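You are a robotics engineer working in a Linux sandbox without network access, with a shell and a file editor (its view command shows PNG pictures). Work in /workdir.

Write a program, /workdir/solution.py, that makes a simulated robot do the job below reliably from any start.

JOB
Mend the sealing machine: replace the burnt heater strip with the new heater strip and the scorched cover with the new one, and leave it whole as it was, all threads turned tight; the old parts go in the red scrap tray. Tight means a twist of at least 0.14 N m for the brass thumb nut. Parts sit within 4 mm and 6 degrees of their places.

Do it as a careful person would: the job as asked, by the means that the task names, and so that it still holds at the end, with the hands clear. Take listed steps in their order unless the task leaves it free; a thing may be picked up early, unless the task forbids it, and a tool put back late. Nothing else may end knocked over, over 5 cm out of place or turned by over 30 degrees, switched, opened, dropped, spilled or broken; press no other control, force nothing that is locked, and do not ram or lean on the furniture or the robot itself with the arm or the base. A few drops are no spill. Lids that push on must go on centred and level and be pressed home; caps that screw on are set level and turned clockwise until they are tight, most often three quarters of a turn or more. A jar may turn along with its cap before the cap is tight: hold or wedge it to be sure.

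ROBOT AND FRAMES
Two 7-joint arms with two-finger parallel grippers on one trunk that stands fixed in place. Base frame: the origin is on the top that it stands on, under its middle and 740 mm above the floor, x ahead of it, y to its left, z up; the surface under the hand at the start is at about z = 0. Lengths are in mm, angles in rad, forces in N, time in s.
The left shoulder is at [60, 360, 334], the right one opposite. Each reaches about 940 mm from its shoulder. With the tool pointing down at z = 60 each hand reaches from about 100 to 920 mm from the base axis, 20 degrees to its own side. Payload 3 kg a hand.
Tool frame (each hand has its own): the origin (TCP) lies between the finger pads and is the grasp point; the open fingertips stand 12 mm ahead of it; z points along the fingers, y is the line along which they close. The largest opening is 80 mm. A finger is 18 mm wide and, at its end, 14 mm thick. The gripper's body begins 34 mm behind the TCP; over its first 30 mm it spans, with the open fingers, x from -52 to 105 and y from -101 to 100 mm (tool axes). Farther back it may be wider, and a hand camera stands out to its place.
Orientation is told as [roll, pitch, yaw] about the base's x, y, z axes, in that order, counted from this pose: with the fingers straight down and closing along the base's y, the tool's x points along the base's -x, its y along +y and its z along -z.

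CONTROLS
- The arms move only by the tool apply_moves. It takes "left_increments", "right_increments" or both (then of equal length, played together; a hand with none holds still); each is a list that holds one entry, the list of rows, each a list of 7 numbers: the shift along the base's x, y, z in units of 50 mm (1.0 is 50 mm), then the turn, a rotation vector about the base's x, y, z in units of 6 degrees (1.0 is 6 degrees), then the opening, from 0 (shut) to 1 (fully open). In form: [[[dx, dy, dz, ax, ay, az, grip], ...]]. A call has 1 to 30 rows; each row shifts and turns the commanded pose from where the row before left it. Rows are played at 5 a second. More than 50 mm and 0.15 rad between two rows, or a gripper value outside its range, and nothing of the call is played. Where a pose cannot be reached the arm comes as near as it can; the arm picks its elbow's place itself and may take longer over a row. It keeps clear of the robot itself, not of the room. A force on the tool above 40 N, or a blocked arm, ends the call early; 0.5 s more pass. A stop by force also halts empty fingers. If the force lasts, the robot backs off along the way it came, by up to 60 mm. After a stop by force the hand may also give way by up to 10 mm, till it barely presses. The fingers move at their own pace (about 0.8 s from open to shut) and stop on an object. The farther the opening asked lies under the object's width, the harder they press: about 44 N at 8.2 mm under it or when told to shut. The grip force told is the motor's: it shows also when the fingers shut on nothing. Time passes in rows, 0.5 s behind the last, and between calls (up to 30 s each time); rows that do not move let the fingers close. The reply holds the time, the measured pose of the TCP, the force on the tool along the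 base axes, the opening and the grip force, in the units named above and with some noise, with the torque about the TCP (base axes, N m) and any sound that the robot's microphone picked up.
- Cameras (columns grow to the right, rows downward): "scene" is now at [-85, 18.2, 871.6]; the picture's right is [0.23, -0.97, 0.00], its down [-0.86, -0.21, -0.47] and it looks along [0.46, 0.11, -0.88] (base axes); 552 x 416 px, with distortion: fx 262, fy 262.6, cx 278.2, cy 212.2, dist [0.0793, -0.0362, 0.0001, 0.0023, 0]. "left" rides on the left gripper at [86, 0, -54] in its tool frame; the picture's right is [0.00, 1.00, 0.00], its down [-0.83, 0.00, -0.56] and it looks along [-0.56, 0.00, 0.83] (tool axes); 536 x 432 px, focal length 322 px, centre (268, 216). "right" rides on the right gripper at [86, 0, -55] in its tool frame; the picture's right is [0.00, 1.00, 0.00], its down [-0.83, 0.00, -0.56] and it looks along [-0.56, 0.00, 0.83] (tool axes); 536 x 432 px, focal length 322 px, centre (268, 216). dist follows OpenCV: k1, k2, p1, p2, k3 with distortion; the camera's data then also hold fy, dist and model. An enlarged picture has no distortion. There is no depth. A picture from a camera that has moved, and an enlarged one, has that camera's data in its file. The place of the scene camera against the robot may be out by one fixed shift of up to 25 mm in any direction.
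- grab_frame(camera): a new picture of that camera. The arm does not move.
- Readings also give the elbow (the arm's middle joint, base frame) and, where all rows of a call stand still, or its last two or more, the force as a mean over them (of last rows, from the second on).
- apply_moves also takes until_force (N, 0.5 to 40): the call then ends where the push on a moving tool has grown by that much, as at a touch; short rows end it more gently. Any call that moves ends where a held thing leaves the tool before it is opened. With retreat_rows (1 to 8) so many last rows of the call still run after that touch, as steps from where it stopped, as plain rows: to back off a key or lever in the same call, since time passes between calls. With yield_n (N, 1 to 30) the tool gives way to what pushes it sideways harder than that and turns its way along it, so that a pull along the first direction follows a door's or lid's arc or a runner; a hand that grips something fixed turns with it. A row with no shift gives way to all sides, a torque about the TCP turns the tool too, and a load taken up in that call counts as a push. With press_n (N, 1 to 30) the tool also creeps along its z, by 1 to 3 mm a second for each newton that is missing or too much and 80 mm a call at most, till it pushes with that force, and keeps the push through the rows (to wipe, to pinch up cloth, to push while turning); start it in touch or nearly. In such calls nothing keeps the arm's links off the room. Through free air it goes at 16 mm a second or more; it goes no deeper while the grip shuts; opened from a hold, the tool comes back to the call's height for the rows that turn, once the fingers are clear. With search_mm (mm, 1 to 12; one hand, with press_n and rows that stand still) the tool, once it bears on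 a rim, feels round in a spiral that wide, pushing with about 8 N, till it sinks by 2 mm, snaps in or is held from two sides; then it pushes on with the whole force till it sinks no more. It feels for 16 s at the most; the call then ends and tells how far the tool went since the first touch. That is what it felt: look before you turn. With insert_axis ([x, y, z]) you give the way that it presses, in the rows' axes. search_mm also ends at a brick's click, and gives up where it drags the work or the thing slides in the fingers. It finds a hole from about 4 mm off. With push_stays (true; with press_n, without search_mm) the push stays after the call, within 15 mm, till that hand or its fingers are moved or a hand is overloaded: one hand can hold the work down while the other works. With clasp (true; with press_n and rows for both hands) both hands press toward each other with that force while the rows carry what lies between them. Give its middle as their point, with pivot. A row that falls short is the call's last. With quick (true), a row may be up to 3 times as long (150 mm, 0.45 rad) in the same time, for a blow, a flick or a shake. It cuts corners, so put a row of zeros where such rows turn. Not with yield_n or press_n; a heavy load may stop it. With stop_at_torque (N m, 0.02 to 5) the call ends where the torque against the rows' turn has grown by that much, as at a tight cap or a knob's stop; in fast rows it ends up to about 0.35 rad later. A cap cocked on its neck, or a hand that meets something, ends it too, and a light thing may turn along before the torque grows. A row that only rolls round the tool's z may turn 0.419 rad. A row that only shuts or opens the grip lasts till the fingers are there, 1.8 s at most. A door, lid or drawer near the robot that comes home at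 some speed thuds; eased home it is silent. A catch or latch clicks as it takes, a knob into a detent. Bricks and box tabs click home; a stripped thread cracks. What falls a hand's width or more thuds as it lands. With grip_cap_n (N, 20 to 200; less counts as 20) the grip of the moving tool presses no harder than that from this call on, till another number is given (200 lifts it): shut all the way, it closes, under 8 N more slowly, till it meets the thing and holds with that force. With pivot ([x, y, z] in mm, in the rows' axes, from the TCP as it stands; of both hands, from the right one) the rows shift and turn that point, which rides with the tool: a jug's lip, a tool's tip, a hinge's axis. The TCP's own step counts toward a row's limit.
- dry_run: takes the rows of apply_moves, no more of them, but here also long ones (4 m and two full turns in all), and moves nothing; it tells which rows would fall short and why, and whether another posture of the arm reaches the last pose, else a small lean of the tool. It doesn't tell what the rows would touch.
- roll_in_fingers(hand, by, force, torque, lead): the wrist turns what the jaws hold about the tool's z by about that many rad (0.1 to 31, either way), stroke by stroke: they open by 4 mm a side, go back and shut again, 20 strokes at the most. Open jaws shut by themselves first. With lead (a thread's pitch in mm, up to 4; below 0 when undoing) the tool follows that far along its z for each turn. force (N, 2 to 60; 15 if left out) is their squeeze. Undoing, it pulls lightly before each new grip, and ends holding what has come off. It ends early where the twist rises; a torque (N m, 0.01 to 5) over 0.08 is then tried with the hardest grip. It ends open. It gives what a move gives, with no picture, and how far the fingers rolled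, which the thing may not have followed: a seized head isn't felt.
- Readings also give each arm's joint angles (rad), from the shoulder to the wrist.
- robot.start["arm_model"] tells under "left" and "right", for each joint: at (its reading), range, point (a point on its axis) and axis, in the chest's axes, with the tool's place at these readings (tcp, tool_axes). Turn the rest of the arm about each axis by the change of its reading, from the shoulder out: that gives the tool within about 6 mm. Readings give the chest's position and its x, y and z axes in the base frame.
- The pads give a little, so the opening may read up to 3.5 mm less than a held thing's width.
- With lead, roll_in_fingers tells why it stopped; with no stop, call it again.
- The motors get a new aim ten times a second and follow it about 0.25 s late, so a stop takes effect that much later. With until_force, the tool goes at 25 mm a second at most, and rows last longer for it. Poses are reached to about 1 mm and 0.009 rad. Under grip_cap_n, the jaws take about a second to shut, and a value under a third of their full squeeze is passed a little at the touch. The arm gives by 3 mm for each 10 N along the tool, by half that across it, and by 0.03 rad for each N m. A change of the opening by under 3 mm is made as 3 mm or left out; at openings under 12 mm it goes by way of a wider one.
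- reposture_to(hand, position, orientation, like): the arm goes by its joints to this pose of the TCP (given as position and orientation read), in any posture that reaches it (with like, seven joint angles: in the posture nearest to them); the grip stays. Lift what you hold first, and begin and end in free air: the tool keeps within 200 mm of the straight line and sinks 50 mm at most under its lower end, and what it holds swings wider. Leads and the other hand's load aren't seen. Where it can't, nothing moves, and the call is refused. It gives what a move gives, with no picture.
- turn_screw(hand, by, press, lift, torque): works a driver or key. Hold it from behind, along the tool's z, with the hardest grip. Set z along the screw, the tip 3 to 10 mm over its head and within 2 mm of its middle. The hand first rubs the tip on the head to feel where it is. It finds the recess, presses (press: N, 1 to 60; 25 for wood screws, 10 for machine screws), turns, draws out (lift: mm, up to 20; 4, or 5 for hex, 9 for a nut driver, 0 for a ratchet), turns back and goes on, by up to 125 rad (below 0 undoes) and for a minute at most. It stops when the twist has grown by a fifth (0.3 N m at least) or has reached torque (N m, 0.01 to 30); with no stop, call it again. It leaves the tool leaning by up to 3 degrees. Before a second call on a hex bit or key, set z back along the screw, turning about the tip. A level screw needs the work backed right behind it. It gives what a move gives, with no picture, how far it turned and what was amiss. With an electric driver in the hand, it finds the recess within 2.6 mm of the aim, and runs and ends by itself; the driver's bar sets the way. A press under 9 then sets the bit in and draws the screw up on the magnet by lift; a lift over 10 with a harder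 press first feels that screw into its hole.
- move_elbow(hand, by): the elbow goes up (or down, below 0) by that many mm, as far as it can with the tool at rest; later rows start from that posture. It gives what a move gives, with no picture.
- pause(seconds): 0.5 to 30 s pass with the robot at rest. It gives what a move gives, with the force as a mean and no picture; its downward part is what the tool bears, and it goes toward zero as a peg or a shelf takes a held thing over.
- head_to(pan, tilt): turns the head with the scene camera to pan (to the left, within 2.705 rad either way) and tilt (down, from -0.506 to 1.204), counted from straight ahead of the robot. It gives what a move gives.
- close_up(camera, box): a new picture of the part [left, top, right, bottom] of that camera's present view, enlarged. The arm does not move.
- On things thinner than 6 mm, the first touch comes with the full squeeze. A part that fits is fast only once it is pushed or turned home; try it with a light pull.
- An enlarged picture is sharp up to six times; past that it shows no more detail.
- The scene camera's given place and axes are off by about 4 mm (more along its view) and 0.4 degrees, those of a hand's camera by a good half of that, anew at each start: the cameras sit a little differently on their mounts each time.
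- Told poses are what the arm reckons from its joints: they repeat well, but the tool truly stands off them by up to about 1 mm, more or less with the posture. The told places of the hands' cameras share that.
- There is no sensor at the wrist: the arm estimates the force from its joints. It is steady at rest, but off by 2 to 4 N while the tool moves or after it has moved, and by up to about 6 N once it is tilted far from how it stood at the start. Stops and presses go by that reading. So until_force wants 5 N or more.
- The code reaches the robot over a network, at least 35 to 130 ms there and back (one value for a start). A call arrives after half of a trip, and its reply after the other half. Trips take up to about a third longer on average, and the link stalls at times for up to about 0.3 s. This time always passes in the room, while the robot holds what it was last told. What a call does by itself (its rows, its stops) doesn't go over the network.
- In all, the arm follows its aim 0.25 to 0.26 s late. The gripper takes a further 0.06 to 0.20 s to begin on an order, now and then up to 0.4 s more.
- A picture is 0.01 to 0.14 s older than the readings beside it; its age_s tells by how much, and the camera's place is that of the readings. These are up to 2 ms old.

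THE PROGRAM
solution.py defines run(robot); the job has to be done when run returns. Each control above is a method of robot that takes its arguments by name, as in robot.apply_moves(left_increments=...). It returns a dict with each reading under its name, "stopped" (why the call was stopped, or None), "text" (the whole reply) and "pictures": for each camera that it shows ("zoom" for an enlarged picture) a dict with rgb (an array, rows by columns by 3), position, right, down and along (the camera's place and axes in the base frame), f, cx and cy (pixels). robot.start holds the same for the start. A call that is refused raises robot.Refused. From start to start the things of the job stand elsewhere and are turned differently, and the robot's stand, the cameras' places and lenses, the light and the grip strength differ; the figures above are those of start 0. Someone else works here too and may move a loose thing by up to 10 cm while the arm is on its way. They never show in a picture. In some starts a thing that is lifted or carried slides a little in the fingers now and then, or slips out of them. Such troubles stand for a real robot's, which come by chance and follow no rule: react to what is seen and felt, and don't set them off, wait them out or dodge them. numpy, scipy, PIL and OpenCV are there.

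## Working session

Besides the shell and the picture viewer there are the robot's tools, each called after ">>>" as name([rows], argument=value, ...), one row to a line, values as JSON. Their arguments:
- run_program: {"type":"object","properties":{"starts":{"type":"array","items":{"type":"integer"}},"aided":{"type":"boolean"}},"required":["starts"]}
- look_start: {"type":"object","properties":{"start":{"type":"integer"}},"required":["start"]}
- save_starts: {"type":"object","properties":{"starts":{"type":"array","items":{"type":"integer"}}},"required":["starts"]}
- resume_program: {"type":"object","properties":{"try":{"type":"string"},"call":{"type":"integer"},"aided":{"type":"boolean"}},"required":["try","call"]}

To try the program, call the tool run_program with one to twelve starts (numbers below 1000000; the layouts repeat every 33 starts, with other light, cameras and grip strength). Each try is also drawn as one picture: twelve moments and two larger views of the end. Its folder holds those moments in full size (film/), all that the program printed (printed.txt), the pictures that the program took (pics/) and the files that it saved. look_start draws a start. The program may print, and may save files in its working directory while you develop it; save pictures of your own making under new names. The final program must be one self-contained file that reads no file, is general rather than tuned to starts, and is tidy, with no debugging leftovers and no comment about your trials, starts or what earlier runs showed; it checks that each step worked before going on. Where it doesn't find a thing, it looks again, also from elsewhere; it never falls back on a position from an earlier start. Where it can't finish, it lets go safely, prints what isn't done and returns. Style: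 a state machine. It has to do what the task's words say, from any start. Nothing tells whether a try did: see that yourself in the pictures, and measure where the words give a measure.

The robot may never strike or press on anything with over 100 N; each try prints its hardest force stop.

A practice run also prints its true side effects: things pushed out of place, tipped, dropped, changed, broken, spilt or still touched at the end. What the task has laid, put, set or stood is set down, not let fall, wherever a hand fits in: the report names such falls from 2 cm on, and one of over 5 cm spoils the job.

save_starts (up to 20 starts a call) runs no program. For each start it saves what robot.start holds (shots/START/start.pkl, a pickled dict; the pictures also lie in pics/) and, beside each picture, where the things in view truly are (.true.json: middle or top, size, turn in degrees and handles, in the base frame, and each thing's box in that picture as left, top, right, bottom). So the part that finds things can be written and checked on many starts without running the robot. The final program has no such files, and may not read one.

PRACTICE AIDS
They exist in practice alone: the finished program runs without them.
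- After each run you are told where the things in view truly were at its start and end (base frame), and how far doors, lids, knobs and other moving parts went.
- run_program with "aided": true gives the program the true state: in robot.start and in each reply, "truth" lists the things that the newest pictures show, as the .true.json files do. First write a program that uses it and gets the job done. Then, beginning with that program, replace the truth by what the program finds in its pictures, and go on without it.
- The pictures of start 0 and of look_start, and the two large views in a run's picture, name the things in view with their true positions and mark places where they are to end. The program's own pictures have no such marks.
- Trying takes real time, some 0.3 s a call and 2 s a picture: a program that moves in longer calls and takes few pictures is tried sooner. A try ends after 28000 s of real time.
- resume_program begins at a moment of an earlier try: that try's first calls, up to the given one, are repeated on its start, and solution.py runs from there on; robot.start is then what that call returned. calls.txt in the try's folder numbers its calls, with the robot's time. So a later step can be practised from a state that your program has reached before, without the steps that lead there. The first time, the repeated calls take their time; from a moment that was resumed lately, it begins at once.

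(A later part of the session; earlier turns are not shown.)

```bash
cd /workdir; cat src/d_hand.py; cat src/e_room.py
```

```text
# ------------------------------------------------------------------------------------------------------------ a hand

FULL_OPENING = 80.0
ROWS_A_CALL = 30


class Setback(Exception):
    """Something went otherwise than planned; the step may be tried again."""


class Lost(Setback):
    """A thing is not where it should be, and this hand has to look for it near that pose."""

    def __init__(self, hand, part, near, how):
        super().__init__(f"the {part.name} {how}")
        self.hand, self.part, self.near = hand, part, near


class Hand:
    """An arm with its gripper and its camera.

    aim and opening are what it was last told. load is the part that it holds, and held is that part's pose in the
    tool's frame.
    """

    def __init__(self, robot, side, readings):
        self.robot, self.side, self.readings = robot, side, readings
        self.sign = 1 if side == "left" else -1
        self.shoulder = np.array([60.0, 360.0 * self.sign, 334.0])
        self.aim, self.opening = self.pose, min(self.read("width"), FULL_OPENING)
        self.mount = self.white = self.load = self.held = None
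        self.heard = ""

    def read(self, name):
        return self.readings[f"{self.side}_{name}"]

    @property
    def pose(self):
        turn = Rotation.from_euler("xyz", self.read("orientation")).as_matrix()
        return rigid(turn @ FINGERS_DOWN, self.read("position"))

    def call(self, control, **arguments):
        reply = getattr(self.robot, control)(**arguments)
        self.readings.update(reply)
        self.heard += str(reply.get("heard", ""))
        return reply

    def bearing(self, pose):
        """The direction from the shoulder to a pose, in degrees."""
        return np.degrees(np.arctan2(*(pose[:3, 3] - self.shoulder)[1::-1]))

    def wrist_yaw(self, pose):
        """The tool's yaw, counted the way round that the wrist can turn."""
        middle = self.bearing(pose) - 45 * self.sign
        return middle + wrap(np.degrees(np.arctan2(-pose[0, 1], pose[1, 1])) - middle)

    def between(self, start, end, shares):
        """Poses at these shares of the straight way from start to end."""
        yaw, turn = self.wrist_yaw(start), self.wrist_yaw(end) - self.wrist_yaw(start)
        first, last = flat(yaw=-yaw) @ rigid(start[:3, :3]), flat(yaw=-yaw - turn) @ rigid(end[:3, :3])
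        tilt, shift = np.degrees(turn_between(first, last)), end[:3, 3] - start[:3, 3]
        return [flat(*(start[:3, 3] + s * shift), yaw + s * turn) @ nudge([0, 0, 0, *(s * tilt)]) @ first
                for s in shares]

    def swing(self, start, end):
        """The degrees that the tool turns from start to end."""
        return max(abs(self.wrist_yaw(end) - self.wrist_yaw(start)),
                   np.degrees(np.linalg.norm(turn_between(start, end))))

    def trace(self, corners, pace, turn=7.0):
        """Poses along a way through the corners, at most pace (mm) and turn (degrees) apart."""
        poses = []
        for start, end in zip(corners, corners[1:]):
            count = int(max(np.linalg.norm((end - start)[:3, 3]) / pace, self.swing(start, end) / turn) - 1e-6) + 1
            poses += self.between(start, end, np.arange(1, count + 1) / count)
        return poses

    def increments(self, steps):
        before = [self.aim] + [pose for pose, _ in steps]
        rows = [[*(pose - last)[:3, 3] / 50, *np.degrees(turn_between(last, pose)) / 6, opening / FULL_OPENING]
                for last, (pose, opening) in zip(before, steps)]
        return {f"{self.side}_increments": [np.array(rows).tolist()]}

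    def reaches(self, poses):
        """How many of the poses the arm would reach, one after the other."""
        report = self.robot.dry_run(**self.increments([(pose, self.opening) for pose in poses]))["text"]
        short = re.search(r"row (\d+)", report)
        return int(short.group(1)) - 1 if short else len(poses)

    def play(self, steps, **options):
        """Go through the steps, each a pose and an opening. Tells whether it was stopped on the way."""
        for first in range(0, len(steps), ROWS_A_CALL):
            batch = steps[first:first + ROWS_A_CALL]
            reply = self.call("apply_moves", **self.increments(batch), **options)
            halted = bool(reply["stopped"]) or any("out of reach" in key for key in reply)
            self.aim, self.opening = batch[-1]
            if halted or np.linalg.norm((self.pose - self.aim)[:3, 3]) > 5:
                self.aim = self.pose
            if self.load and self.read("width") < self.load.hold.width - 4:
                part, self.load = self.load, None
                raise Lost(self, part, self.pose @ self.held, "has left the fingers")
            if halted:
                return True
        return False

    def follow(self, poses, opening=None, **options):
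        return self.play([(pose, self.opening if opening is None else opening) for pose in poses], **options)

    def move(self, *corners, pace=40.0, **options):
        """Go straight from corner to corner, and wait a row at each so that it is not cut."""
        return self.follow(self.trace([self.aim, *(pose for pose in corners for _ in range(2))], pace), **options)

    def feel(self, rise, pace=0.7, force=6.0):
        """Go slowly up or down. Tells whether that much force came up before the end."""
        return self.move(raised(self.aim, rise), pace=pace, until_force=force)

    def grip(self, opening):
        self.follow([self.aim] * 2, opening)

    def grip_nothing(self, opening):
        self.load = None
        self.grip(opening)

    def rolled(self, degrees, opening):
        """Steps that roll the tool about its own axis, clockwise as seen from behind it."""
        count = int(abs(degrees) / 23) + 1
        return [(self.aim @ flat(yaw=degrees * (i + 1) / count), opening) for i in range(count)]

    def twist(self):
        """The torque about the upright, as the mean of a few readings."""
        return np.mean([self.call("pause", seconds=0.5)[f"{self.side}_torque"][2] for _ in range(3)])

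    def settle(self, goal, points, tolerance=0.35, tries=6):
        """Come down onto the goal, aiming off against the joints' play till the points (tool frame) are there."""
        aim = goal
        for _ in range(tries):
            if self.move(raised(aim, 3), aim):
                raise Setback(f"the {self.side} hand was stopped on its way")
            if np.linalg.norm((moved(goal, points) - moved(self.pose, points))[:, :2], axis=1).max() < tolerance:
                return
            turn = Rotation.from_rotvec(0.75 * turn_between(self.pose, goal)).as_matrix()
            aim = rigid(turn @ aim[:3, :3], aim[:3, 3] + 0.75 * (goal - self.pose)[:3, 3])

    def take_posture(self, joints):
        """Keep the tool where it is, and bring the arm near these joint angles."""
        orientation = Rotation.from_matrix(self.aim[:3, :3] @ FINGERS_DOWN).as_euler("xyz")
        self.call("reposture_to", hand=self.side, position=self.aim[:3, 3].tolist(),
                  orientation=orientation.tolist(), like=list(joints))
        self.aim = self.pose

    def raise_elbow(self):
        """The elbow sinks sideways with every sweep of the arm, which costs the wrist some of its range."""
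        if abs(self.read("joint angles")[2]) > 0.6:
            self.call("move_elbow", hand=self.side, by=120)
            self.aim = self.pose

    def calibrate(self):
        """Find the camera's true place on the gripper from where it sees the open fingers."""
        picture = self.call("grab_frame", camera=self.side)["pictures"][self.side]
        axes = Rotation.from_matrix(np.array([picture["right"], picture["down"], picture["along"]]).T).as_matrix()
        view = View(picture, inv(self.pose) @ rigid(axes, picture["position"]))
        pads = fit([view], pad_lines(FULL_OPENING), np.eye(4), (8, 8, 8, 0, 0, 0), loose=(0, 0, 0, 0.3, 0.05, 0.3))
        if pads.support < 0.75:
            raise Setback(f"the {self.side} camera does not make out the fingers")
        self.mount, self.white = inv(pads.pose) @ view.camera, view.white

    def view(self, box=None):
        """What the hand's camera sees, or the box of it enlarged."""
        if box is None:
            picture = self.call("grab_frame", camera=self.side)["pictures"][self.side]
        else:
            picture = self.call("close_up", camera=self.side, box=box)["pictures"]["zoom"]
        return View(picture, self.pose @ self.mount, [(fingers(self.read("width")), self.pose)], self.white)
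# -------------------------------------------------------------------------------------------- the room and its ways

CELL, MAP_CORNER, MAP_CELLS = 4.0, np.array([-100.0, -800.0]), (220, 400)


def skin(solids, spacing=9.0):
    """Points spread over the edges and faces of the solids."""
    lines = [np.linspace(a, b, int(np.linalg.norm(b - a) / spacing) + 2)
             for solid in solids for face in ConvexHull(solid.corners).simplices
             for a, b in itertools.combinations(solid.corners[face], 2)]
    points = np.concatenate([corners_of(solids), *lines])
    return points[np.unique(np.rint(points / spacing), axis=0, return_index=True)[1]]


def spread_out(points, poses):
    """The points at each of the poses, as an array of poses by four by points."""
    return np.array(poses, np.float32) @ np.c_[points, np.ones(len(points))].T.astype(np.float32)


def planes_of(things):
    """The planes of each solid of the things, in the base frame."""
    return [(solid.planes @ inv(pose)).astype(np.float32)
            for solids, pose in things for solid in solids if solid.planes is not None]


def gaps(points, poses, things):
    """For each pose of the points, how far they keep from the things."""
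    cloud = spread_out(points, poses)
    return np.min([(planes @ cloud).max(1).min(1) for planes in planes_of(things)], axis=0)


def relief(things, margin):
    """A map of how high the things stand, each grown by the margin."""
    x, y = (MAP_CORNER + CELL * np.indices(MAP_CELLS).reshape(2, -1).T).T.astype(np.float32)
    heights = np.zeros(len(x))
    for a, b, c, d in (planes.T[..., None] for planes in planes_of(things)):
        upper = c[:, 0] > -1e-4
        meets = (margin - d - a * x - b * y) / np.where(np.abs(c) < 1e-4, 1e-4, c)
        top = meets[upper].min(0)
        heights = np.maximum(heights, np.where(top > meets[~upper].max(0), top, 0))
    return heights.reshape(MAP_CELLS)


def elbow_slack(hand, pose):
    """How much nearer to the shoulder the wrist could come before the elbow is fully bent."""
    axis = pose[..., :3, 2]
    inward = hand.shoulder - (pose[..., :3, 3] - 207 * axis)
    aside = inward - axis * (inward * axis).sum(-1, keepdims=True)
    return np.linalg.norm(inward - 88 * unit(aside), axis=-1) - 212


class Room:
    """Where each thing was last seen or left, and how a hand gets past them."""

    def __init__(self):
        self.at = {}
        self.body = skin(HAND_BODY)

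    def on_sealer(self, pose):
        x, y, z = (inv(self.at[SEALER]) @ pose)[:3, 3]
        return abs(x) < 150 and -85 < y < 35 and DECK - 5 < z < 90

    def in_tray(self, part):
        if part not in self.at:
            return False
        x, y, z = np.abs(moved(inv(self.at[TRAY]) @ self.at[part], part.bulk.corners)).max(0)
        return x < 152 and y < 72 and z < 45

    def seat(self, part):
        return self.at[SEALER] @ part.seat

    def seated(self, part):
        """Whether a part lies on its seat; a nut may still stand at the top of its thread."""
        if part not in self.at:
            return False
        local = inv(self.seat(part)) @ self.at[part]
        if part in NUTS:
            return part.round and np.linalg.norm(local[:2, 3]) < 4 and local[2, 3] < THREAD_LENGTH + 3
        ends = moved(local, [(s * part.length / 2, 0, 0) for s in SIDES])
        return abs(local[0, 3]) < 3.5 and np.abs(ends[:, 1:]).max() < 4 and local[2, 2] > 0.99

    def note(self, part, pose):
        """Keep a thing's new pose; what lies on the sealer goes along with it."""
        if part is SEALER and SEALER in self.at:
            for rider in [other for other, place in self.at.items() if self.on_sealer(place)]:
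                self.at[rider] = pose @ inv(self.at[SEALER]) @ self.at[rider]
        self.at[part] = pose

    def things(self, *without):
        """The solids of what may hide a thing or stand in the way, each with its pose."""
        known = [(TRAY_WALLS if part is TRAY else part.solids, pose)
                 for part, pose in self.at.items() if part not in without]
        return known + ([(SEALER_ARM, self.at[SEALER])] if SEALER in self.at else [])

    def bounds(self):
        """The room that a hand stays out of."""
        leaflet = ([LEAFLET_ROOM], self.at[SEALER]) if SEALER in self.at else ([ALL_THINGS], np.eye(4))
        return [(FIXTURES, np.eye(4)), leaflet]

    def admits(self, hand, poses):
        """Whether the hand's body is clear of everything at these poses, and not too near its own shoulder."""
        return (elbow_slack(hand, np.array(poses)).min() > -12
                and gaps(self.body, poses, self.bounds() + self.things()).min() > 2)

    def ways(self, hand, goal):
        """Ways over all things to the goal, from the best on: short, easy for the arm, and low if it has a load."""
        load = [] if hand.load is None else [moved(hand.held, skin([hand.load.bulk]))]
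        points = np.concatenate([self.body, skin(fingers(hand.read("width"))), *load])
        ground = np.maximum(relief(self.bounds(), -1), relief([([LOW_THINGS], np.eye(4)), *self.things()], 9))
        start, found = hand.aim, []
        shares = np.linspace(0, 1, int(max(distance(start, goal) / 24, hand.swing(start, goal) / 6.9)) + 2)
        straight = np.array(hand.between(start, goal, shares))
        sideways = unit(np.cross((0, 0, 1), (goal - start)[:3, 3]))
        for turning in ((0, 1), (0, 0.5), (0.5, 1)):
            turned = np.array(hand.between(start, goal, np.interp(shares, turning, (0, 1))))
            for aside, where in itertools.product((0, -40, 40, -90, 90, -150, 150, -220, 220), (0.5, 0.25, 0.75)):
                poses = turned.copy()
                poses[:, :3, 3] = straight[:, :3, 3] + np.outer(np.interp(shares, (0, where, 1), (0, aside, 0)), sideways)
                x, y, z, _ = spread_out(points, poses).swapaxes(0, 1)
                cells = tuple(np.rint((along - corner) / CELL).astype(int).clip(0, count - 1)
                              for along, corner, count in zip((x, y), MAP_CORNER, MAP_CELLS))
                poses[:, 2, 3] += maximum_filter1d((ground[cells] - z).max(1).clip(0), 3)
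                way = [start, *poses, goal]
                length = np.linalg.norm(np.diff(np.array(way)[:, :3, 3], axis=0), axis=1).sum()
                cramped = np.maximum(10 - elbow_slack(hand, poses), 0).max() ** 2
                fall = 6 * poses[:, 2, 3].mean() if hand.load else 0
                if poses[:, 2, 3].max() < 460:
                    found.append((length + cramped + fall + 30 * (turning != (0, 1)), way))
        return [way for _, way in sorted(found, key=lambda entry: entry[0])]

    def route(self, hand, goal, then=()):
        """A way to the goal that the arm can follow, and go on from to the poses in then; or None."""
        ways = self.ways(hand, goal) if self.admits(hand, [goal, *then]) else []
        for way in ways[:3] + ways[3:30:4]:
            poses = [*way[1:-2:len(way) // 12 + 1], way[-2], goal, *then]
            if hand.reaches(poses) == len(poses):
                return way
        return None

    def travel(self, hand, goal, then=(), opening=None):
        """Take the hand to the goal if there is a way, and tell whether there was."""
        way = self.route(hand, goal, then)
        if way and hand.follow(hand.trace([*way[:2], *way[1:-1], *way[-2:], goal], 40), opening):
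            raise Setback(f"the {hand.side} hand was stopped on its way")
        return way is not None
```

```bash
cd /workdir; cat src/f_skills.py
```

```text
# ------------------------------------------------------------------------------------------- finding, taking, putting

HIGH_HOVER, LOW_HOVER = 85.0, 32.0


def backed(pose, by):
    """A tool pose drawn back along its own axis."""
    return pose @ flat(z=-by)


def level(pose, height):
    return flat(*pose[:2, 3], height, heading(pose))


def lookouts(hand, place, away):
    """Tool poses from which the camera looks at a place from that far away, the steepest views first."""
    for lean, yaw in itertools.product((30, 10, -10), (0, hand.bearing(place))):
        tool = tool_at(yaw=yaw, lean=lean)
        yield flat(*place[:3, 3] - moved(tool @ hand.mount, (0, 0, away))) @ tool


class Worker:
    """What both hands can do with any part."""

    def __init__(self, robot):
        readings = dict(robot.start)
        self.left, self.right = Hand(robot, "left", readings), Hand(robot, "right", readings)
        self.room = Room()
        self.at = self.room.at

    def go(self, hand, goal, **options):
        if not self.room.travel(hand, goal, **options):
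            raise Setback(f"the {hand.side} hand finds no way")

    def look(self, hand, box=None):
        """A view from the hand; a whole one also tells anew how its load lies in the fingers."""
        view = hand.view(box)
        if hand.load and box is None:
            self.check_hold(hand, view)
        if hand.load:
            view.screens.append(([hand.load.bulk], hand.pose @ hand.held))
        return view

    def check_hold(self, hand, view):
        """Find how the load lies in the fingers. It may have slid down, and tipped about the line between them."""
        part = hand.load
        spans = (0, 0, 2, 0, 0, 0) if part in NUTS else (3, 0, 1.5, 0, 2, 0)
        loose = (0, 0.2, 0, 0, 0, 0) if part in NUTS else (0, 0.3, 0, 0, 0, 0.5)

        def slid(sink, tip):
            guess = raised(hand.pose @ nudge([0, 0, 0, 0, tip, 0]) @ hand.held, -sink)
            seen = fit([view], part.solids, guess, spans, loose=loose)
            return seen._replace(support=seen.support - 0.003 * (abs(sink) + abs(tip)))

        best = slid(0, 0)
        if best.support < 0.85:
            tips = (0,) if part in NUTS else range(-12, 13, 4)
            best = max((slid(sink, tip) for sink in (-2, 0, 3, 6, 9) for tip in tips), key=lambda seen: seen.support)
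        if best.support > 0.5:
            hand.held = inv(hand.pose) @ best.pose

    def match(self, views, part, pose, span=4.0, held=None):
        """Fit a part that lies level near a pose. Its support is nil where the colour is wrong."""
        others = self.room.things(part, held)
        spans = (span, span, 0, 0, 0, 0 if part in NUTS else 2)
        seen = fit(views, part.solids, pose, spans, others, loose=(0, 0, 0.7, 0, 0, 0))
        coloured = colour_share(views[0], part, seen.pose, others) > 0.4
        return Fit(level(seen.pose, pose[2, 3]), seen.support * coloured, seen.merit * coloured, seen.spread)

    def spot(self, hand, part, reach=130.0, swing=20.0):
        """Look for a part where it was left, and else around there. Tells how far it was off, or None."""
        view, known = self.look(hand), self.at[part]
        best = self.match([view], part, known, held=hand.load)
        if best.support < 0.9 or reach > 130:
            rivals = [self.match([view], part, guess, held=hand.load)
                      for guess in candidates(view, part, known, reach, 0 if part in NUTS else swing)]
            rivals = [seen for seen in rivals if seen.spread[:2].max() < 1.5 and not self.taken(part, seen.pose)]
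            best = max([best, *rivals], key=lambda seen: seen.merit + 0.06 * (seen is best and reach <= 130))
        if best.support < (0.5 if part.tint else 0.65):
            return None
        self.room.note(part, best.pose)
        return distance(best.pose, known) + abs(np.radians(heading(inv(known) @ best.pose))) * part.length / 2

    def taken(self, part, pose):
        """Whether another part of the same kind is known to lie there."""
        return any(other is not part and other.length == part.length and distance(place, pose) < 12
                   for other, place in self.at.items())

    def look_at(self, hand, place, away):
        """Turn the hand's camera on a place. Tells whether the hand got there."""
        return any(self.room.admits(hand, pose) and self.room.travel(hand, pose) for pose in lookouts(hand, place, away))

    def seek(self, hand, part, reach=160.0, swing=35.0):
        """Look down on a part's surroundings from one place after the other till it is found."""
        for away, shift in itertools.product((320, 440), ((0, 0), (0, -130), (0, 130), (130, 0), (-100, 0))):
            if self.look_at(hand, flat(*shift) @ self.at[part], away):
                if self.spot(hand, part, reach, swing) is not None:
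                    return
        raise Setback(f"the {part.name} is nowhere to be seen")

    def turns(self, hand, part, pose):
        """The poses that are the same to the part, the handiest first: with the camera toward the hand's own arm."""
        if part in NUTS:
            return [pose @ flat(yaw=yaw) for yaw in (0, 30, -30, 60, -60, 90)]
        return sorted((pose, pose @ flat(yaw=180)), key=lambda way: abs(wrap(heading(way) - hand.bearing(way))))

    def hover(self, hand, part):
        """Bring the hand over a part. Returns the grasp in the part's frame."""
        along, height, lean, opening, _ = part.hold
        grasp = tool_at(-along, 0, height, 0, lean)
        for pose in self.turns(hand, part, self.at[part]):
            goal = pose @ grasp
            if self.room.admits(hand, goal, part) and self.room.travel(hand, backed(goal, HIGH_HOVER), [goal], opening):
                self.at[part] = pose
                return grasp
        raise Setback(f"the {hand.side} hand cannot get at the {part.name}")

    def close_in(self, hand, part, grasp):
        """From the hover, bring the open fingers round the part, watching that it stays. Tells whether they are."""
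        on_studs = part in STRIPS and distance(self.at[part], self.room.seat(part)) < 2
        watched = SEALER if on_studs else part
        for back in (LOW_HOVER, 0):
            off = self.spot(hand, watched)
            if off is None:
                hand.move(backed(hand.aim, HIGH_HOVER - LOW_HOVER))
                self.seek(hand, watched)
            if off is None or off > 8:
                return False
            goal = self.at[part] @ grasp
            if back:
                hand.move(backed(goal, back))
            else:
                hand.settle(backed(goal, LOW_HOVER), [(0, 0, 0), (0, 40, 0)], 0.6, 3)
        start = hand.aim
        if not hand.move(backed(start, -LOW_HOVER), pace=2.5, until_force=8):
            off = self.spot(hand, watched)
            if off is not None and off < 3:
                return True
        hand.move(backed(start, 20))
        return False

    def close_on(self, hand, part):
        """Shut the fingers on a part, and tell whether they have it."""
        hand.grip(0)
        if abs(hand.read("width") - part.hold.width) > 2.2:
            hand.grip(part.hold.opening)
            return False
        lying = self.at.pop(part)
        lying = flat(*lying[:3, 3], heading(lying) + wrap(hand.wrist_yaw(hand.pose) - heading(lying)))
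        hand.load, hand.held = part, inv(hand.pose) @ lying
        hand.held[1, 3] = 0
        return True

    def take(self, hand, part, pull=12.0):
        """Pick a part up, with no more than that pull."""
        for _ in range(6):
            grasp = self.hover(hand, part)
            hand.raise_elbow()
            if self.close_in(hand, part, grasp):
                if self.close_on(hand, part):
                    break
                hand.move(backed(hand.aim, HIGH_HOVER))
        else:
            raise Setback(f"the fingers do not get hold of the {part.name}")
        if hand.feel(24, 1.5, pull):
            self.let_go(hand)
            raise Setback(f"the {part.name} does not come free")
        hand.move(raised(hand.aim, 10))

    def let_go(self, hand):
        """Open the fingers and draw back."""
        part = hand.load
        self.at[part], hand.load = hand.pose @ hand.held, None
        hand.grip(part.hold.opening)
        hand.move(backed(hand.aim, 20), pace=10)
        hand.move(backed(hand.aim, HIGH_HOVER - 20))

    def lower_onto(self, hand, place, above, tolerance=0.35):
        """Lower the load from that far above a place till it touches. Returns how far it then is above the place."""
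        goal, half = place @ inv(hand.held), hand.load.length / 2
        hand.settle(raised(goal, above), moved(hand.held, [(-half, 0, 0), (half, 0, 0)]), tolerance)
        hand.feel(goal[2, 3] - hand.pose[2, 3] - 3)
        if hand.pose[2, 3] - goal[2, 3] > 1.5:
            self.look(hand)
        return (hand.pose @ hand.held - place)[2, 3]

    def put(self, hand, places):
        """Set the load down on the first of the places, as a function lists them, that the hand can get to."""
        part = hand.load
        for _ in range(3):
            for place in places():
                goal = place @ inv(hand.held)
                if self.room.admits(hand, goal, part) and self.room.travel(hand, raised(goal, 40), [goal]):
                    break
            else:
                raise Setback(f"there is no room for the {part.name}")
            self.look(hand)
            tips = moved(inv(hand.held), fingers(0)[0].corners)[:, 2].min()
            if self.lower_onto(hand, raised(place, max(-tips, 0)), 8, 1.5) < 3.5:
                self.let_go(hand)
                self.at[part] = place
                return
            hand.move(raised(goal, 40))
        raise Setback(f"the {part.name} does not come to lie")
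```

```bash
cd /workdir; cat src/g_job.py
```

```text
# ------------------------------------------------------------------------------------------------------------ the job

RUNNING_GRIP, STROKE_OPENING = 15.2, 29.0
TIGHT_TWIST = 0.14
ASIDE = {"left": tool_at(520, 440, 420), "right": tool_at(400, -250, 350)}
# The left arm's joints for work, and with its shoulder turned away so that the right hand gets at the left nut.
LEFT_AT_WORK = (-0.25, -0.3, 0.1, 2.17, 0.0, 1.27, -0.2)
LEFT_TUCKED_AWAY = (1.0, -0.57, -0.97, 2.14, -0.47, 1.37, 0.2)


class Job(Worker):
    """The state machine. Each state is a method that returns the next state's name."""

    def survey(self):
        for hand in (self.right, self.left):
            hand.move(raised(hand.aim, max(350 - hand.aim[2, 3], 0)), opening=FULL_OPENING)
        self.find_all(self.right, tool_at(230, 40, 355, 0, 20),
                      {WHOLE_SEALER: flat(250, 100, 0, 90), TRAY: flat(290, -180)})
        self.at[SEALER] = self.at.pop(WHOLE_SEALER)
        for part in AS_FOUND:
            self.at[part] = self.room.seat(part)
        self.tuck_left_away()
        return "frame_off"

    def find_all(self, hand, lookout, windows):
        self.go(hand, lookout)
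        if hand.mount is None:
            hand.calibrate()
        for part, window in windows.items():
            self.at[part] = window
            if self.spot(hand, part, 180, 35) is None:
                self.seek(hand, part)

    def tuck_left_away(self):
        self.go(self.left, ASIDE["left"], opening=FULL_OPENING)
        self.left.take_posture(LEFT_TUCKED_AWAY)

    def bring_left_in(self):
        if distance(self.right.aim, ASIDE["right"]) > 20:
            self.go(self.right, ASIDE["right"])
        if distance(self.left.aim, ASIDE["left"]) < 20:
            self.left.take_posture(LEFT_AT_WORK)

    def confirm(self, hand, part):
        """See that a part lies where it was just left."""
        if self.spot(hand, part) is None:
            self.seek(hand, part)

    def frame_off(self):
        hand = self.right
        if not hand.load:
            self.take(hand, FRAME, pull=32)
        self.put(hand, self.free_places)
        self.confirm(hand, FRAME)
        return "old_cover_out"

    def free_places(self):
        """Places on the table for the frame, the best first: roomy, and neither near the arm's foot nor the wall."""
        edge = min(-TABLE_RIGHT[0], self.at[SEALER][1, 3] - TABLE_RIGHT[1])
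        places = [flat(x, y, 0, yaw) for x in range(370, 551, 30) for y in range(-480, -99, 15) for yaw in (0, 90)]
        outline = skin([block(both(102), both(48), (0, 24))], 12)
        room = gaps(outline, places, [([TRAY.bulk], self.at[TRAY]), *self.room.obstacles(FRAME)])
        room = np.minimum(room, [moved(place, FRAME.bulk.corners)[:, 1].min() - edge for place in places])
        awkward = [abs(place[0, 3] - 460) / 6 + heading(place) / 6 - place[1, 3] / 30 for place in places]
        return [places[i] for i in np.argsort(awkward - np.minimum(room, 35))[:12] if room[i] > 5]

    def tray_places(self, part, rows):
        """Places along these rows of the scrap tray with room for a part and the fingers.

        Those a little above the floor come last; they are for where the hand would meet the sealer.
        """
        play, beside = 143 - part.length / 2, part.hold.opening / 2 + 14
        outline = skin([block(both(part.length / 2), both(beside), (0, 5))])
        for rise, y, x, turn in itertools.product((0, 9), rows, (0, 0.5, -0.5, 1, -1), (0, 180)):
            place = self.at[TRAY] @ flat(x * play, y, TRAY_FLOOR + rise, turn)
            if gaps(outline, [place], self.room.things(part))[0] > 1:
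                yield place

    def scrap(self, part, rows):
        hand = self.right
        if not hand.load:
            self.take(hand, part)
        self.look_at(hand, self.at[TRAY] @ flat(45), 280)
        self.confirm(hand, TRAY)
        self.put(hand, lambda: self.tray_places(part, rows))
        self.at[part] = level(self.at[part], TRAY_FLOOR)
        self.confirm(hand, part)
        inside = np.abs(moved(inv(self.at[TRAY]) @ self.at[part], part.bulk.corners)).max(0)
        if inside[0] > 152 or inside[1] > 72:
            raise Setback(f"the {part.name} is not in the tray")

    def old_cover_out(self):
        self.scrap(OLD_COVER, (25, 33, 15, -33))
        return "right_nut_off"

    def over_stud(self, nut):
        """Bring the right hand over a nut's stud. Returns the yaws between which it can roll there."""
        hand, seat = self.right, self.room.seat(nut)
        toward_left_arm = self.left.bearing(seat) + 180
        middle = toward_left_arm if nut is LEFT_NUT else heading(seat) - 20
        low, high = (tool_at(*seat[:2, 3], seat[2, 3] + above, middle) for above in (nut.hold.height, 46))
        self.go(hand, high, then=[low], opening=None if hand.load else nut.hold.opening)
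        hand.raise_elbow()
        free = [min(hand.reaches([pose @ flat(yaw=-side * yaw) for yaw in range(0, 101, 5)]) for pose in (low, high))
                for side in SIDES]
        ends = [middle + side * (5 * count - 15) for side, count in zip(SIDES, free)]
        if ends[1] - ends[0] < 30:
            raise Setback(f"there is no room to turn the {nut.name}")
        return ends

    def locate_stud(self, nut, ends, solids, travel=0.0):
        """From two sides, where the stud truly is, or the nut that may stand up to travel above its seat."""
        hand, views, close_ups = self.right, [], []
        middle, half = np.mean(ends), min(np.ptp(ends) / 2, 40)
        for yaw in (middle - half, middle + half):
            hand.move(tool_at(*hand.aim[:3, 3], yaw))
            views.append(self.look(hand))
            u, v = views[-1].pixels(moved(self.room.seat(nut), (0, 0, 9)))
            close_ups.append(self.look(hand, [int(u - 80), int(v - 64), int(u + 80), int(v + 65)]))
        sealer = self.match(views, SEALER, self.at[SEALER], held=hand.load)
        if sealer.support > 0.3:
            self.room.note(SEALER, sealer.pose)
        fits = [fit(close_ups, solids, raised(self.room.seat(nut), rise), (2.5, 2.5, 0, 0, 0, 0),
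                    loose=(0, 0, 0.7, 0, 0, 0)) for rise in np.arange(0, travel + 1, 1.25)]
        seen = max(fits, key=lambda seen: seen.support)
        if seen.support < 0.4:
            raise Setback(f"the place of the {nut.name} is not to be made out")
        return level(seen.pose, seen.pose[2, 3] if travel else self.room.seat(nut)[2, 3])

    def get_round(self, nut):
        """Bring the open fingers round a nut on its stud. Returns the degrees that they can roll there."""
        hand = self.right
        ends = self.over_stud(nut)
        self.at[nut] = self.locate_stud(nut, ends, nut.solids, THREAD_LENGTH)
        grasp = tool_at(*moved(self.at[nut], (0, 0, nut.hold.height)), np.mean(ends))
        hand.settle(raised(grasp, 22), [(0, 0, 0)], 0.3)
        if hand.feel(-22, 2.5, 8):
            raise Setback(f"the fingers do not get round the {nut.name}")
        return np.ptp(ends)

    def spin(self, nut, turns, sweep_, grip=RUNNING_GRIP):
        """Turn a nut on (or off, below 0) in strokes of sweep_ degrees about the hand's present yaw."""
        hand, seat = self.right, self.room.seat(nut)[2, 3]
        strokes = int(np.ceil(360 * abs(turns) / sweep_))
        stroke = 360 * turns / strokes
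        hand.play(hand.rolled(-stroke / 2, STROKE_OPENING))
        for _ in range(strokes):
            start, forth = hand.aim, hand.rolled(stroke, grip)
            height = self.at[nut][2, 3]
            rise = np.clip(height - THREAD_PITCH * stroke / 360, seat, seat + THREAD_LENGTH) - height
            back = [pose for pose, _ in reversed(forth)] + [start, raised(start, rise)]
            if hand.play([(start, grip), *forth, forth[-1], *((pose, STROKE_OPENING) for pose in back)]):
                raise Setback(f"the hand was stopped while turning the {nut.name}")
            self.at[nut] = raised(self.at[nut], rise)
        hand.play(hand.rolled(stroke / 2, STROKE_OPENING))

    def unscrew(self, nut):
        hand, sweep_ = self.right, self.get_round(nut)
        for turns in (6.5, 1.0, 1.0, 2.0):
            self.spin(nut, -0.5, sweep_, grip=0)
            self.spin(nut, -turns, sweep_)
            start = hand.aim
            if not self.close_on(hand, nut):
                raise Setback(f"the {nut.name} is not between the fingers")
            if not hand.feel(14, 1.0, 8):
                hand.move(raised(hand.aim, 14))
                return
            hand.grip_nothing(STROKE_OPENING)
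            hand.move(start)
            self.at[nut] = start @ hand.held
        raise Setback(f"the {nut.name} does not come off")

    def nut_off(self, nut):
        hand = self.right
        if not hand.load:
            self.unscrew(nut)
        self.put(hand, lambda: [self.at[SEALER] @ NUT_RESTS[nut]])
        self.confirm(hand, nut)

    def right_nut_off(self):
        self.nut_off(RIGHT_NUT)
        return "left_nut_off"

    def left_nut_off(self):
        self.nut_off(LEFT_NUT)
        return "old_strip_out"

    def old_strip_out(self):
        self.scrap(OLD_STRIP, (-32, -38, -24, -16, 20, 30, 38))
        return "find_spares"

    def find_spares(self):
        self.bring_left_in()
        self.find_all(self.left, tool_at(330, 460, 320, 0, 30),
                      {NEW_STRIP: flat(300, 420, RESTS), NEW_COVER: flat(300, 480, TRAY_FLOOR)})
        return "new_strip_on"

    def fit_on(self, hand, part, above, slack):
        """Carry a part to its seat on the sealer, and lower it till it bears there."""
        turn = flat(yaw=180 if hand is self.left else 0)
        for attempt in range(5):
            goal = self.room.seat(part) @ turn @ inv(hand.held)
            self.go(hand, flat(*self.at[SEALER][:2, 1] * 25) @ raised(goal, above + 15), then=[goal])
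            hand.raise_elbow()
            self.confirm(hand, SEALER)
            place = self.room.seat(part) @ turn
            if self.lower_onto(hand, place, above) < slack:
                return place
            hand.move(raised(hand.aim, above + 10), pace=4)
        raise Setback(f"the {part.name} does not go onto its seat")

    def left_puts_on(self, part, above):
        hand = self.left
        self.bring_left_in()
        if not hand.load:
            self.take(hand, part)
        place = self.fit_on(hand, part, above, 2.5)
        self.let_go(hand)
        self.at[part] = place
        self.confirm(hand, part)
        self.tuck_left_away()

    def new_strip_on(self):
        self.left_puts_on(NEW_STRIP, 23)
        return "left_nut_on"

    def nut_on(self, nut):
        hand = self.right
        if not hand.load:
            self.take(hand, nut)
        for aim_off in (0, 0, 1, -1, 2, -2):
            ends = self.over_stud(nut)
            seat = self.locate_stud(nut, ends, STUD)
            place = flat(*moved(seat, (0, 0, THREAD_LENGTH)), np.mean(ends)) @ flat(aim_off)
            if self.lower_onto(hand, place, 13, 0.25) < 2.5:
                hand.grip_nothing(STROKE_OPENING)
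                self.at[nut] = place
                hand.move(tool_at(*hand.aim[:2, 3], place[2, 3] + nut.hold.height + 0.5, np.mean(ends)))
                self.spin(nut, THREAD_LENGTH / THREAD_PITCH + 0.25, np.ptp(ends))
                hand.move(raised(hand.aim, 30), pace=10)
                return
            hand.move(raised(hand.aim, 18), pace=4)
        raise Setback(f"the {nut.name} does not go onto its stud")

    def nut_tight(self, nut):
        """Turn a nut on till it is down on the strip and tight."""
        hand, sweep_ = self.right, self.get_round(nut)
        gap = self.at[nut][2, 3] - self.room.seat(nut)[2, 3]
        for _ in range(4):
            if self.bears_twist(min(sweep_, 80)):
                hand.move(raised(hand.aim, 30), pace=10)
                if gap > 1.5:
                    raise Setback(f"the {nut.name} was not seen down on the strip")
                return
            self.spin(nut, max(gap / THREAD_PITCH / 2, 0.5), sweep_)
        raise Setback(f"the {nut.name} does not get tight")

    def bears_twist(self, sweep_):
        """Turn the nut on in the hardest grip. It is tight once its corners force the fingers apart under twist.

        The stroke ends there, since past a corner the squeeze would turn it back.
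        """
        hand, middle = self.right, self.right.aim
        hand.play(hand.rolled(-sweep_ / 2, STROKE_OPENING))
        slack, widths, twist, tight = hand.twist(), [], 0.0, False
        hand.grip(0)
        while not tight and len(widths) < sweep_ // 4:
            hand.play(hand.rolled(4, 0) * 2)
            widths.append(hand.read("width"))
            if twist < TIGHT_TWIST < hand.read("torque")[2] - slack:
                twist = hand.twist() - slack
            tight = twist > TIGHT_TWIST and widths[-1] > min(widths) + 0.5
        hand.grip(STROKE_OPENING)
        hand.move(middle)
        return tight

    def left_nut_on(self):
        self.nut_on(LEFT_NUT)
        return "left_nut_tight"

    def left_nut_tight(self):
        self.nut_tight(LEFT_NUT)
        return "right_nut_on"

    def right_nut_on(self):
        self.nut_on(RIGHT_NUT)
        return "right_nut_tight"

    def right_nut_tight(self):
        self.nut_tight(RIGHT_NUT)
        return "new_cover_on"

    def new_cover_on(self):
        self.left_puts_on(NEW_COVER, 19)
        return "frame_on"

    def frame_on(self):
        hand = self.right
        if not hand.load:
            self.take(hand, FRAME)
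        place = self.fit_on(hand, FRAME, 20, 3.5)
        self.let_go(hand)
        self.at[FRAME] = place
        self.confirm(hand, FRAME)
        return "frame_home"

    def frame_home(self):
        hand = self.right
        rails = self.room.seat(FRAME) @ tool_at(0, 0, 20)
        hand.move(raised(rails, 25), opening=29)
        hand.settle(raised(rails, 10), [(0, 0, 0)], 0.6, 3)
        hand.feel(-14)
        hand.heard = ""
        hand.play([(hand.aim, hand.opening)] * 12, press_n=28)
        hand.move(raised(hand.aim, 70), pace=10)
        if "snap" not in hand.heard:
            raise Setback("the frame did not click home")
        return "inspect"

    def inspect(self):
        self.go(self.right, tool_at(230, 40, 355, 0, 20), opening=FULL_OPENING)
        self.confirm(self.right, SEALER)
        return "done"

    def recover(self):
        for hand in (self.left, self.right):
            if hand.load and hand.read("width") < hand.load.hold.width - 3:
                self.at[hand.load], hand.load = hand.pose @ hand.held, None

    def work(self, state="survey"):
        setbacks = Counter()
        while state != "done":
            try:
                state = getattr(self, state)()
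            except (Setback, self.left.robot.Refused) as trouble:
                print(f"{state}: {trouble}")
                setbacks[state] += 1
                if setbacks[state] > 2 or isinstance(trouble, Dropped):
                    return
                self.recover()


def run(robot):
    Job(robot).work()
```

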